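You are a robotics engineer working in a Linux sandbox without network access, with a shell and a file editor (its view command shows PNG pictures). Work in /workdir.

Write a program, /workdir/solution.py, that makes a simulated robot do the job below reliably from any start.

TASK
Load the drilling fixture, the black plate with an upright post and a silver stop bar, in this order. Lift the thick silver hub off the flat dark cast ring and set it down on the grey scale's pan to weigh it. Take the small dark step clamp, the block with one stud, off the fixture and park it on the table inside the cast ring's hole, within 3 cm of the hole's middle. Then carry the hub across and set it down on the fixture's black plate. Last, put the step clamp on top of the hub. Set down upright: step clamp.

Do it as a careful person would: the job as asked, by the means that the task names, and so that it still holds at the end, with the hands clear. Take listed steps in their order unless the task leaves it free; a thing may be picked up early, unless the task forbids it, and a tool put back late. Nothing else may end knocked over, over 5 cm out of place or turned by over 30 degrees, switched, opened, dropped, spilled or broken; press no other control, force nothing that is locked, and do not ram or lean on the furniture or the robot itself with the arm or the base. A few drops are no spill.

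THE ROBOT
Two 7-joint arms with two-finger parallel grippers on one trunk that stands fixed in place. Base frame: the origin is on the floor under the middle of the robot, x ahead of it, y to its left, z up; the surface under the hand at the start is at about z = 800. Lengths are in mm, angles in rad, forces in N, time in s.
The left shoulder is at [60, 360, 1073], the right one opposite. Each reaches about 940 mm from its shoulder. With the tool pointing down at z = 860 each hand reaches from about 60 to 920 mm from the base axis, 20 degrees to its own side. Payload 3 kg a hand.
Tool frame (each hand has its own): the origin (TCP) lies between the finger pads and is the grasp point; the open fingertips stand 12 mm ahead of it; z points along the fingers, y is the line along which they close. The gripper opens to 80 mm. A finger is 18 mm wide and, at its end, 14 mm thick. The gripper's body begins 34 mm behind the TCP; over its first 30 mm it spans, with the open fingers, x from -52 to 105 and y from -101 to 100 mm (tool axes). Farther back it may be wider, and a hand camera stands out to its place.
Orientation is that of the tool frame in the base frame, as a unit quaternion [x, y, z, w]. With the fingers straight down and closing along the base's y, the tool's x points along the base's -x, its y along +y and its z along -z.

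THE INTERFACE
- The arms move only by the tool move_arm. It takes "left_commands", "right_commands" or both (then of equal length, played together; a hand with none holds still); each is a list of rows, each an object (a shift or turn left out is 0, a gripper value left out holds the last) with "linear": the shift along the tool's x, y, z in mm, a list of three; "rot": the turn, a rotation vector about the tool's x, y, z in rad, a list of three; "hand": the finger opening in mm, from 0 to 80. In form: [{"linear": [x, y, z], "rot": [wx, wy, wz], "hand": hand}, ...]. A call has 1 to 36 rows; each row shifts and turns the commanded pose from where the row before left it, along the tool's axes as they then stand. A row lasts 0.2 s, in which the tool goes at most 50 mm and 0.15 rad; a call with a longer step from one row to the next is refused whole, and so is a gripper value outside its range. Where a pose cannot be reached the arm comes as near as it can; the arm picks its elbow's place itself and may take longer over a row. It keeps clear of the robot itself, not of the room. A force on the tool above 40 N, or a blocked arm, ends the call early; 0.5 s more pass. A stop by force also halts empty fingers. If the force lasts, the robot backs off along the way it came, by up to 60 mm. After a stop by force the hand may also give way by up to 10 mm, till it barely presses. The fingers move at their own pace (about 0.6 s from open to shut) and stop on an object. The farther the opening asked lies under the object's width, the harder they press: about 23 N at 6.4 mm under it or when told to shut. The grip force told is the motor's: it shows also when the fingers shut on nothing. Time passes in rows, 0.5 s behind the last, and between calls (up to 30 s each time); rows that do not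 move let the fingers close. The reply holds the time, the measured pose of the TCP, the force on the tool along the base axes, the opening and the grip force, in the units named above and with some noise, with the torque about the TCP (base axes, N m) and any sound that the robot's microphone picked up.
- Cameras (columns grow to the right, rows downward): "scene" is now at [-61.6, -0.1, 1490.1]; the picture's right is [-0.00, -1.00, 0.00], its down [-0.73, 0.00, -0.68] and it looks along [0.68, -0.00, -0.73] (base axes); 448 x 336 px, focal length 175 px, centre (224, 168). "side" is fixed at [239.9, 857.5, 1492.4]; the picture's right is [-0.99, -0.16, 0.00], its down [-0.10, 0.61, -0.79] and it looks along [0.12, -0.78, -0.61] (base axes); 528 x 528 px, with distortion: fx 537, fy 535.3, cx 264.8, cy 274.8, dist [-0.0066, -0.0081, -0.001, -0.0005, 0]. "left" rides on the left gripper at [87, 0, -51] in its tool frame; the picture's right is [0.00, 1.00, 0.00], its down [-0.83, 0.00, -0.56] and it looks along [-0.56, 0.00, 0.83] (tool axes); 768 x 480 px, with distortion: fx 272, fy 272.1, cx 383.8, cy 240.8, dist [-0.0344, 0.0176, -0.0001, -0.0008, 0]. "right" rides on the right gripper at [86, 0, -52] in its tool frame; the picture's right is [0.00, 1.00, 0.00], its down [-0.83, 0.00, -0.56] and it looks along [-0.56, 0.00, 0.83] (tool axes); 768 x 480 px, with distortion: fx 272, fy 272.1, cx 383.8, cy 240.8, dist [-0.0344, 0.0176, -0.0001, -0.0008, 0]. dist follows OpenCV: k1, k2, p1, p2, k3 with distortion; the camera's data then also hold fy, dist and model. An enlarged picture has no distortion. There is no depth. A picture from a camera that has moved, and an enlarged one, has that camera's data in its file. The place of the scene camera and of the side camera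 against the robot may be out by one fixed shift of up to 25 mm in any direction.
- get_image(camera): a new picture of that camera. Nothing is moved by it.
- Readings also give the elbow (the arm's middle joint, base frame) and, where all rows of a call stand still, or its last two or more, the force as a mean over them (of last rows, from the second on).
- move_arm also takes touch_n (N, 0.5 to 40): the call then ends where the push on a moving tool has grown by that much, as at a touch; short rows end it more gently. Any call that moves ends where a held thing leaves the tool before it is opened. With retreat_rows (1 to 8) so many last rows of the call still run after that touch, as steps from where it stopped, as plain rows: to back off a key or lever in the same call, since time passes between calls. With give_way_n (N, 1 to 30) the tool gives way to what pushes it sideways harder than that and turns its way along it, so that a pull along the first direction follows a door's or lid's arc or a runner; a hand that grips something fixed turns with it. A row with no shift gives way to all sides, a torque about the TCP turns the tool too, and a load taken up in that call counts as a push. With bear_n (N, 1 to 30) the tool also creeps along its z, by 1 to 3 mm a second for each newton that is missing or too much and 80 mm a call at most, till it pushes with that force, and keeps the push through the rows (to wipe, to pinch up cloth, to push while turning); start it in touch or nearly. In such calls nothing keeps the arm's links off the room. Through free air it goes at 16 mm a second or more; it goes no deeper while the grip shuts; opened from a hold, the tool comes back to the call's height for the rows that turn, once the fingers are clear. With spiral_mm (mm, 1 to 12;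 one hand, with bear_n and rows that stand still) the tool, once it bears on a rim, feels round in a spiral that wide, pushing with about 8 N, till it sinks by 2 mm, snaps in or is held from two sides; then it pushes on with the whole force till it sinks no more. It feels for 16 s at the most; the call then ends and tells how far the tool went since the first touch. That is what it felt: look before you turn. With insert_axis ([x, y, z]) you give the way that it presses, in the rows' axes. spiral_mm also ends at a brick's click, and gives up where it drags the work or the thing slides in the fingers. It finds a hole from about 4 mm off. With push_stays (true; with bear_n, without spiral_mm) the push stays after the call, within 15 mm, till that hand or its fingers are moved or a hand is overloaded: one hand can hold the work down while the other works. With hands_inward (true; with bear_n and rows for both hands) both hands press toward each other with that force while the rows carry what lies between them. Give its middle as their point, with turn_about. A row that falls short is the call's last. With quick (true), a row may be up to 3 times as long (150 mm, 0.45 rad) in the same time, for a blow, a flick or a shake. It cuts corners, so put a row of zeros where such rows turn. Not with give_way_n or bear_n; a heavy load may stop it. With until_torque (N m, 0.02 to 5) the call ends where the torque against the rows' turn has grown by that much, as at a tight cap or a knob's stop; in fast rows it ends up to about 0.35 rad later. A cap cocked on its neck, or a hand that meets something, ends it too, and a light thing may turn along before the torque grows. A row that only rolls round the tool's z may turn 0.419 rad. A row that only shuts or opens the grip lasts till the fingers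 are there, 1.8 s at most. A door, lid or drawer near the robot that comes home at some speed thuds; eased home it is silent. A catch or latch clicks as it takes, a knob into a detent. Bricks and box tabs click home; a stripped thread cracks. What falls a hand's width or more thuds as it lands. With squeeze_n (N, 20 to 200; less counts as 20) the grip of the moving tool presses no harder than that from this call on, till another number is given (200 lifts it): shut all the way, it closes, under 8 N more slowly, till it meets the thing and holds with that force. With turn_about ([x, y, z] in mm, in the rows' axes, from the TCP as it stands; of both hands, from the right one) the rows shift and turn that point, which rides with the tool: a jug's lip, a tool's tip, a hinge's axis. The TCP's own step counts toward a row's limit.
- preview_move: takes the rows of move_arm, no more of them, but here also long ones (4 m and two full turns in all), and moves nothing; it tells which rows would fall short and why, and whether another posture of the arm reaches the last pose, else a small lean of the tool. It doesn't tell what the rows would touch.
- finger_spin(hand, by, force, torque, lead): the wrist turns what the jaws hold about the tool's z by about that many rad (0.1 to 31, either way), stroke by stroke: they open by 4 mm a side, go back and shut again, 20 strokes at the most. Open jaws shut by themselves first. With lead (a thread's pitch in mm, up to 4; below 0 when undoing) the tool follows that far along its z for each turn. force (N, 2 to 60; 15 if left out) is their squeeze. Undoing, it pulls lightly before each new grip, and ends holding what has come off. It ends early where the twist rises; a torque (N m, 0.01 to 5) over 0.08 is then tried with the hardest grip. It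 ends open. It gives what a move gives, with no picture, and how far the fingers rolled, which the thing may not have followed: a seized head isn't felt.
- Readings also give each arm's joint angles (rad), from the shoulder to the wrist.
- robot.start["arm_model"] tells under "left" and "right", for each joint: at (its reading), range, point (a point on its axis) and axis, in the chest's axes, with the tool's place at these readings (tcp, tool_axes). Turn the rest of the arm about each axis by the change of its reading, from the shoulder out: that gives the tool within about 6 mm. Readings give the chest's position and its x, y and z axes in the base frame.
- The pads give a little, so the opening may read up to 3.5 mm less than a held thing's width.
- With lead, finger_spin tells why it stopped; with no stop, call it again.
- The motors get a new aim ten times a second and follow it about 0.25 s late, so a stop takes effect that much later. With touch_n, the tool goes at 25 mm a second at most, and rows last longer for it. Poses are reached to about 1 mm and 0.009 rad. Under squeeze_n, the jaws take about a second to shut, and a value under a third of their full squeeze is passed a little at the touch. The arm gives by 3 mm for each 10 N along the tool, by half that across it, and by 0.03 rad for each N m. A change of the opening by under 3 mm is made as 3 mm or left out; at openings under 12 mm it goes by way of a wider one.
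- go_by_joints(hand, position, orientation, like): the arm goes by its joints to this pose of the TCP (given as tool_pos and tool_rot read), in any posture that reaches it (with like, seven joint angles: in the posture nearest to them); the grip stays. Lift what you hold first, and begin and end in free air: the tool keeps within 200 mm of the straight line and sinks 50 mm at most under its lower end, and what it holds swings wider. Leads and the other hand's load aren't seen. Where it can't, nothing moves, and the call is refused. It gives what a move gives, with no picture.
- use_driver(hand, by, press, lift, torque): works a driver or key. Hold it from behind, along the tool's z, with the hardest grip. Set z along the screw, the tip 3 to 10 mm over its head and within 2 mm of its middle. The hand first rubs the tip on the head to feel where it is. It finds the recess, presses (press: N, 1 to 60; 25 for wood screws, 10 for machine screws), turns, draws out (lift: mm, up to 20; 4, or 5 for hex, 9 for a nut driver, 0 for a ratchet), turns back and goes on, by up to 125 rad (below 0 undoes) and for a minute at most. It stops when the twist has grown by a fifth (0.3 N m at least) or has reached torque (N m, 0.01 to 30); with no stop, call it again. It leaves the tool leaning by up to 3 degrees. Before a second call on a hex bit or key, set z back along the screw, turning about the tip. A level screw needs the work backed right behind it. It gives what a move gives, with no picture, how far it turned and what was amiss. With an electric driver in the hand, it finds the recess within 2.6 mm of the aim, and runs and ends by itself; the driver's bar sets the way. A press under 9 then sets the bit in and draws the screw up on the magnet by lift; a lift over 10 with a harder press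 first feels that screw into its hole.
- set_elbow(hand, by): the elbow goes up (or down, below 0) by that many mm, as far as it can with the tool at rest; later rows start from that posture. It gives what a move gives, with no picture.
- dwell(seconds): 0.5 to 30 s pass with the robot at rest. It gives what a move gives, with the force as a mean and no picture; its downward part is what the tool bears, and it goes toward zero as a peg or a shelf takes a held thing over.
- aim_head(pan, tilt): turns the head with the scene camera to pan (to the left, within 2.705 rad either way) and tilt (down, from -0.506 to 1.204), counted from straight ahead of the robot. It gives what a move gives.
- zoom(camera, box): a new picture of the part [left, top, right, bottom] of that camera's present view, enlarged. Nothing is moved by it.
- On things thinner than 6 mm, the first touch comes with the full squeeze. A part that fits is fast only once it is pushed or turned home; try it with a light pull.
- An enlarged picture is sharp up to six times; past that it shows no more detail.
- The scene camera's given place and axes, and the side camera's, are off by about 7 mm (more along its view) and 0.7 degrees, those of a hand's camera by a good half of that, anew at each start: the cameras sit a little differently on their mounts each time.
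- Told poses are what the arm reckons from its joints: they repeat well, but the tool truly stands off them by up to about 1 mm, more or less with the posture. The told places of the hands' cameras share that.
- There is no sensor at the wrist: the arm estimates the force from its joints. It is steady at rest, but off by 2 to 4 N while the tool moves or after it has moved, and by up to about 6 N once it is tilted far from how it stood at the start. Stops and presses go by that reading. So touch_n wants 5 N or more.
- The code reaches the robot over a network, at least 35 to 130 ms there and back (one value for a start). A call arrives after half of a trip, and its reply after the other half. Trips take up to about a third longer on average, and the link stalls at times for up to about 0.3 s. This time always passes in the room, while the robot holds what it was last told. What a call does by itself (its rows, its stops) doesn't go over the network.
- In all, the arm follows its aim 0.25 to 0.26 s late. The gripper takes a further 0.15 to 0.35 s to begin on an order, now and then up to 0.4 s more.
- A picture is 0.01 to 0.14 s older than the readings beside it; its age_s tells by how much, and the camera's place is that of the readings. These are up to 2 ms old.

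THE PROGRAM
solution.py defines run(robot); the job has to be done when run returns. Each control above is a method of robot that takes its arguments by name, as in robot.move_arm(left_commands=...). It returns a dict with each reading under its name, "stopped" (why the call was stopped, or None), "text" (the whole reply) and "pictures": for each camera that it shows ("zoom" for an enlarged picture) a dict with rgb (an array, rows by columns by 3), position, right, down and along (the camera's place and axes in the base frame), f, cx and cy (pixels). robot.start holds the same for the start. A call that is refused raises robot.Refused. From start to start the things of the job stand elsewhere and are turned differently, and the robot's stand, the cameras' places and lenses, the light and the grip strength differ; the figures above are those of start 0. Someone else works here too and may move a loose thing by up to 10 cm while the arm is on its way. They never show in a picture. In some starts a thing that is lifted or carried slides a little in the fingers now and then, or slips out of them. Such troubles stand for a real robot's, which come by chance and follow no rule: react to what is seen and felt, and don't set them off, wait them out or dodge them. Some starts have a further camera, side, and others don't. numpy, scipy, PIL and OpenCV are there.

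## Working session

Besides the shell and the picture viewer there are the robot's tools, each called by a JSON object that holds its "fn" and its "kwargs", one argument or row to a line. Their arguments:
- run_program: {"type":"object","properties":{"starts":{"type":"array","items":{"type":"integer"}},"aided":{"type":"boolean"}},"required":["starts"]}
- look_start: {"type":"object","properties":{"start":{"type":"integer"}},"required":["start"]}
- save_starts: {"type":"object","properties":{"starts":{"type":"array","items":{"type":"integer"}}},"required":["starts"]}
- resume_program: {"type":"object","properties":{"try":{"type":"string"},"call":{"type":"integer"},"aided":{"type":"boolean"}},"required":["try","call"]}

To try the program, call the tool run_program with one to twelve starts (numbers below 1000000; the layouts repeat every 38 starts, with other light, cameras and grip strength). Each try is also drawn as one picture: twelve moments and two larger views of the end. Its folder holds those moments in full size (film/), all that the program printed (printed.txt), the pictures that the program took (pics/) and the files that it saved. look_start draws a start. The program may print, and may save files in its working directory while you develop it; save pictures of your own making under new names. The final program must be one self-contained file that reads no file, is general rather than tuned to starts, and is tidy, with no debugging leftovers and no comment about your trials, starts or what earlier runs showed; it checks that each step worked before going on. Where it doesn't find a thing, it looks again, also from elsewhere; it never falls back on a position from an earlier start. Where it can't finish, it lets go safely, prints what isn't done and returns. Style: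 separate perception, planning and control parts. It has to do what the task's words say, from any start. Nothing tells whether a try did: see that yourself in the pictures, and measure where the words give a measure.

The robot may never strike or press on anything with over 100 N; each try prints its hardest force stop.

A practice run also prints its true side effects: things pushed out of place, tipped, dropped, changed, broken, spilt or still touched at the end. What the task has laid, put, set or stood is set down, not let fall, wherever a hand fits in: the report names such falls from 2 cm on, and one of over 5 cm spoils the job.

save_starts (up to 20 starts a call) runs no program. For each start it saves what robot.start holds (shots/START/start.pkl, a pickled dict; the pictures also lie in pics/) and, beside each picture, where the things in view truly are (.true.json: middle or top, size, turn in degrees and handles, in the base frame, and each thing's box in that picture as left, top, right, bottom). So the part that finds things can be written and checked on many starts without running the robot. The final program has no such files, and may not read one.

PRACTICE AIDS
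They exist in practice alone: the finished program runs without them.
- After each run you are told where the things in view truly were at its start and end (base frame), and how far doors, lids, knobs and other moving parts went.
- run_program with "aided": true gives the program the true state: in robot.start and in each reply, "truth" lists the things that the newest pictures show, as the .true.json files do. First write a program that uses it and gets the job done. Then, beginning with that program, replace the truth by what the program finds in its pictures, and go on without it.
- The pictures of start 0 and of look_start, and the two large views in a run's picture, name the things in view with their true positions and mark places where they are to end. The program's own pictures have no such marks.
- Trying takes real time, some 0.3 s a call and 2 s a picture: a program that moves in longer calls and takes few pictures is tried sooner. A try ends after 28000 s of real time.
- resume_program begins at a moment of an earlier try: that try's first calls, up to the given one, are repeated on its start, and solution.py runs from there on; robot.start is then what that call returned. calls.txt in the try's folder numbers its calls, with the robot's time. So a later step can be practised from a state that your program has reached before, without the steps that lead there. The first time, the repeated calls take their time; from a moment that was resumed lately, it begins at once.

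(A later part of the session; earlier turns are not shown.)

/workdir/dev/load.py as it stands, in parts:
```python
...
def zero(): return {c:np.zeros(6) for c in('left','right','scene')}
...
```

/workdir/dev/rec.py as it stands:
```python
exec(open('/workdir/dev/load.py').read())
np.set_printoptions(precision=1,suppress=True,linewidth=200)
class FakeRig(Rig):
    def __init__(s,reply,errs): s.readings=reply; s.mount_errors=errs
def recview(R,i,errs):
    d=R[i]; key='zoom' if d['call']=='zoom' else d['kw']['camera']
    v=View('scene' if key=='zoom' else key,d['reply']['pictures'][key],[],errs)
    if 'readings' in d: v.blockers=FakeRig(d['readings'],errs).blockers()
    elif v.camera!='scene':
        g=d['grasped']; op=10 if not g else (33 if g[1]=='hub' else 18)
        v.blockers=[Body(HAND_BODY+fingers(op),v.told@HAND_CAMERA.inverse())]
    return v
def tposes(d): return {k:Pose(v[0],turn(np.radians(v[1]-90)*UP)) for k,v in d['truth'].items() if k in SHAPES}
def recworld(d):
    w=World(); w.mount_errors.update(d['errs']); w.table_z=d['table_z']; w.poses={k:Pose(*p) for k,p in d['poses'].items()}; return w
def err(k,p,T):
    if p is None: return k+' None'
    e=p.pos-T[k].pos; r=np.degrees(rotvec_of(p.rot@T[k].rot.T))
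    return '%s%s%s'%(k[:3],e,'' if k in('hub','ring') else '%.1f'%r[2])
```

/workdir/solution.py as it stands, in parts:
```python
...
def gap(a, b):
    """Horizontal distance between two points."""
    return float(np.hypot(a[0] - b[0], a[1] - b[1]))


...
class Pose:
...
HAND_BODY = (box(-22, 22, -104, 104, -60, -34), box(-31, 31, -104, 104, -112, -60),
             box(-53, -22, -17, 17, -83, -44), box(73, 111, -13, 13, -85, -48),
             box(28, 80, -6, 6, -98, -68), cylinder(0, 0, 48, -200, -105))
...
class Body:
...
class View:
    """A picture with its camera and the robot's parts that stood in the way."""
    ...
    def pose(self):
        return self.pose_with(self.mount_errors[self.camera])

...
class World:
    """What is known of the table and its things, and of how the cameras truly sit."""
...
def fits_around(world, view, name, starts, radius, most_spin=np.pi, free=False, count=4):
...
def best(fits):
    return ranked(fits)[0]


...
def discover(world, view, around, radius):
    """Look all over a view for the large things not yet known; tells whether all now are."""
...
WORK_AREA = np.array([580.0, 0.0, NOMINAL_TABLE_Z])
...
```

View /workdir/chk1019.png

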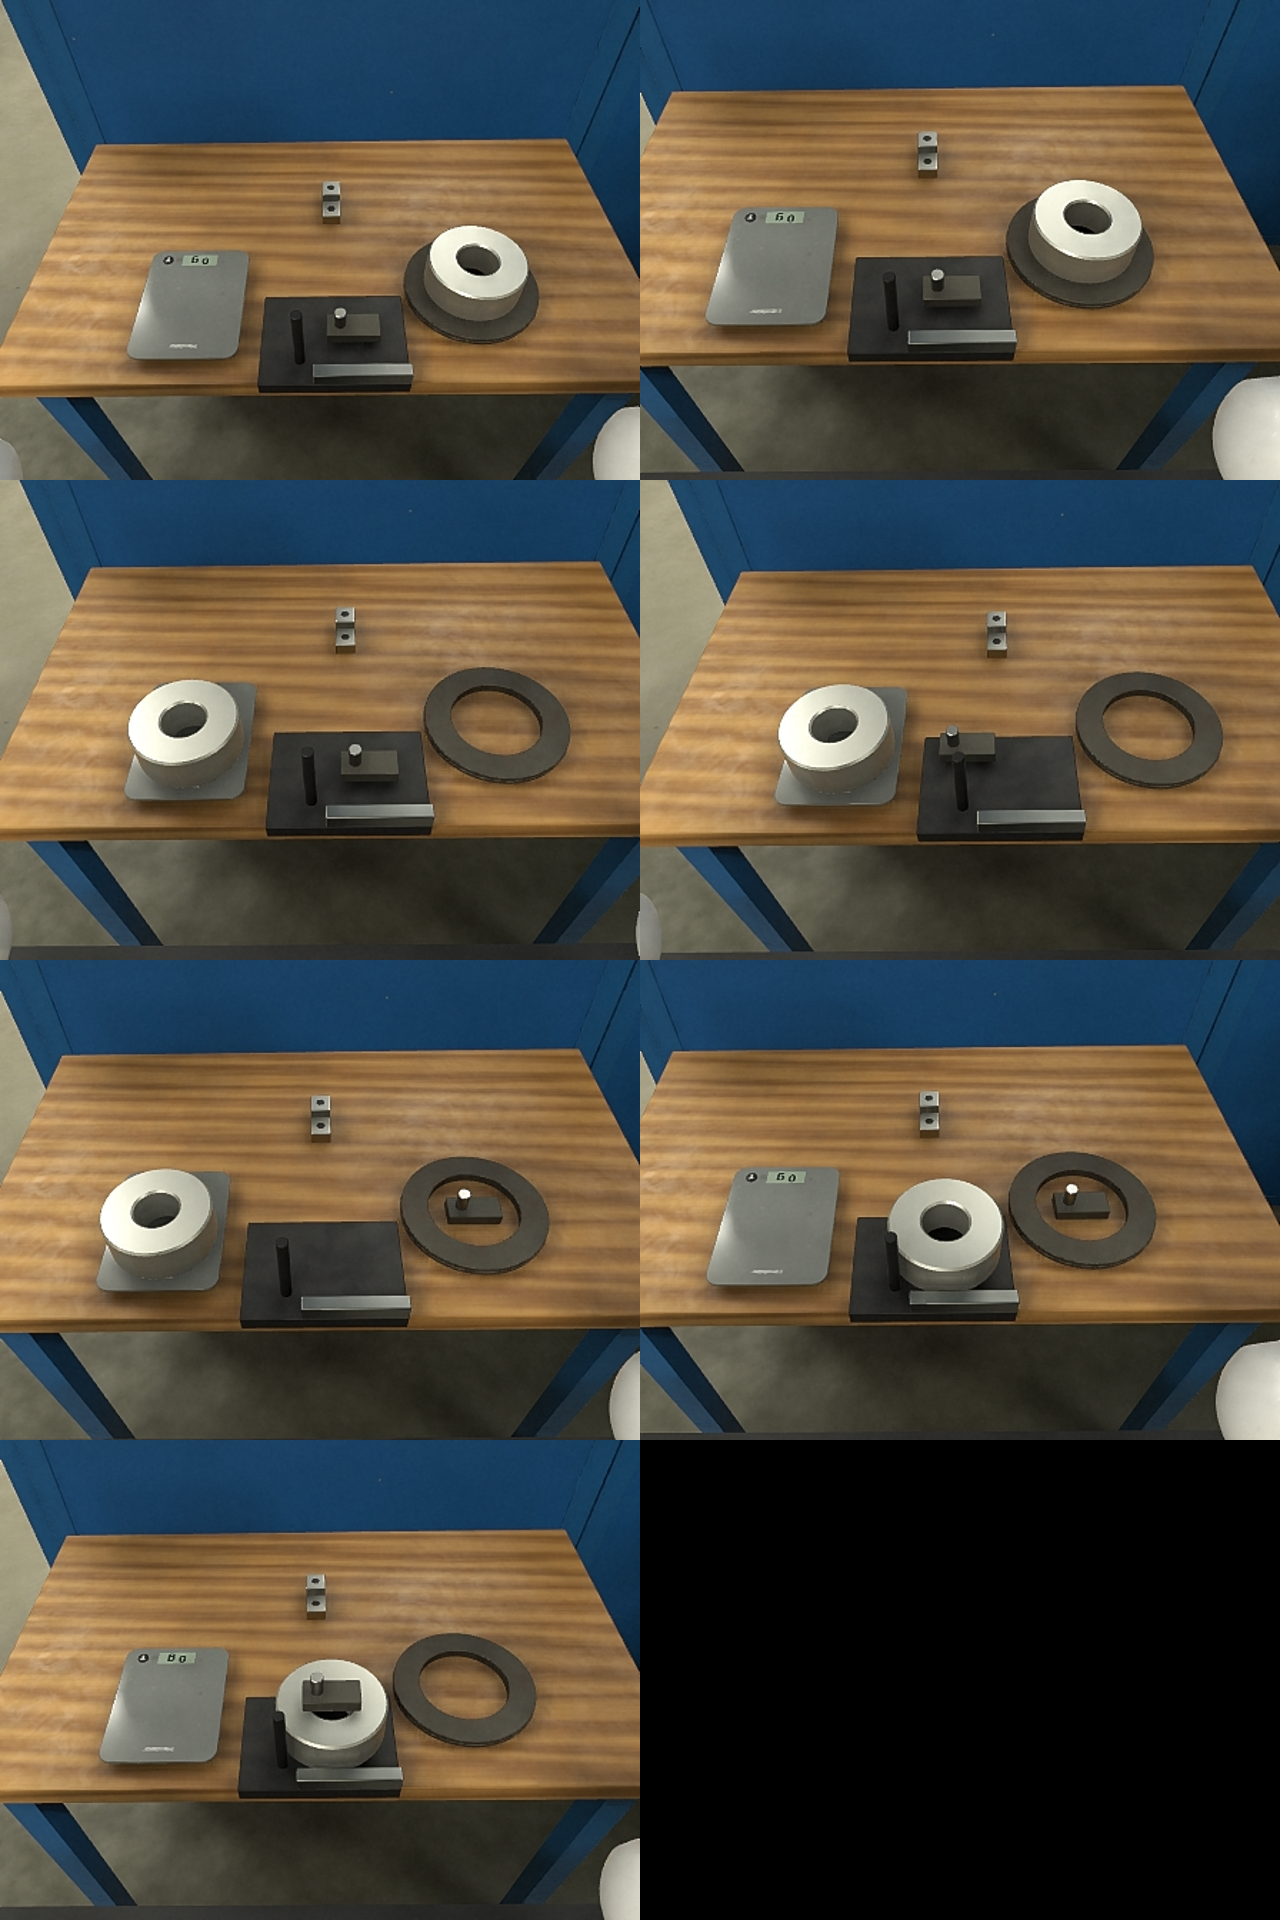

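View /workdir/m2.png

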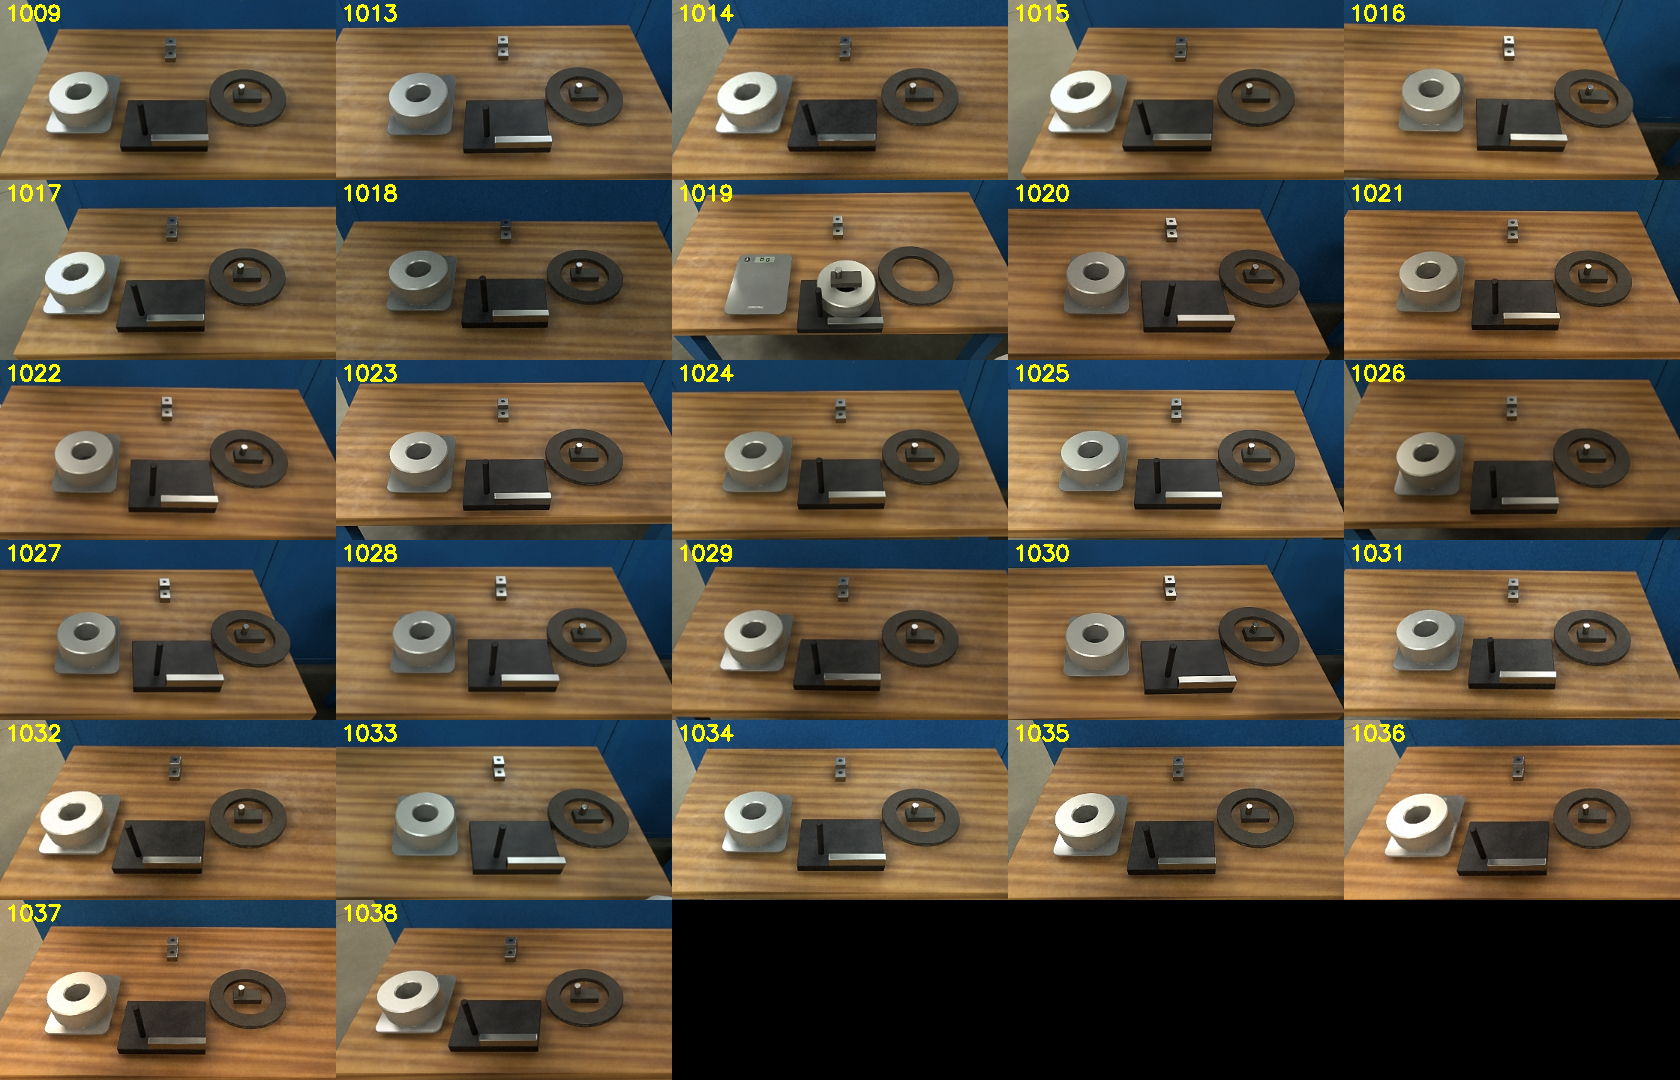

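```bash
cd /workdir && cat > dev/t15.py <<'E'
exec(open('/workdir/dev/rec.py').read())
import json
from PIL import Image
d='runs/020_start1019'
zs=sorted(glob.glob(d+'/pics/*_zoom.png'))
def view(z):
    p=json.load(open(z[:-3]+'json')); p['rgb']=np.array(Image.open(z).convert('RGB')); return View('scene',p,[Body(HAND_BODY,Pose(np.array([0,0,5000.])))],zero())
w=World(); discover(w,view(zs[0]),WORK_AREA,520)
print({k:np.round(p.pos) for k,p in w.poses.items()})
v=view(zs[4])
w1=World(); discover(w1,v,WORK_AREA,520)
print({k:np.round(p.pos) for k,p in w1.poses.items()})
seed=w1.poses.get('ring') or w.poses['ring']
r=best(fits_around(World(),v,'ring',[seed],25,count=2))
w2=World(); w2.poses={'ring':r.pose}
c=best(fits_around(w2,v,'clamp',[r.pose],40,count=4))
print('ring',np.round(r.pose.pos,1),r.match,'clamp',np.round(c.pose.pos,1),c.match,'gap',gap(c.pose.pos,r.pose.pos))
E
python dev/t15.py; md5sum solution.py; ls runs/022_start1038 | head; for f in runs/022_start1038/solution.py runs/019_start1001/solution.py; do [ -f $f ] && md5sum $f; done
```

```text
{'fixture': array([364., -18., 800.]), 'scale': array([437., 206., 800.]), 'hub': array([ 473., -243.,  816.]), 'ring': array([ 474., -245.,  800.])}
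{'fixture': array([364., -18., 800.]), 'scale': array([355.,  14., 800.]), 'hub': array([423., 209., 816.])}
ring [ 472.5 -244.1  800. ] 0.7687106696734615 clamp [ 471.  -243.3  800. ] 0.8615043757308526 gap 1.6636025625534667
a3787221045c847b4590918db8248cae  solution.py
calls.txt
film
film.png
pics
printed.txt
solution.py
a3787221045c847b4590918db8248cae  runs/022_start1038/solution.py
a3787221045c847b4590918db8248cae  runs/019_start1001/solution.py
```

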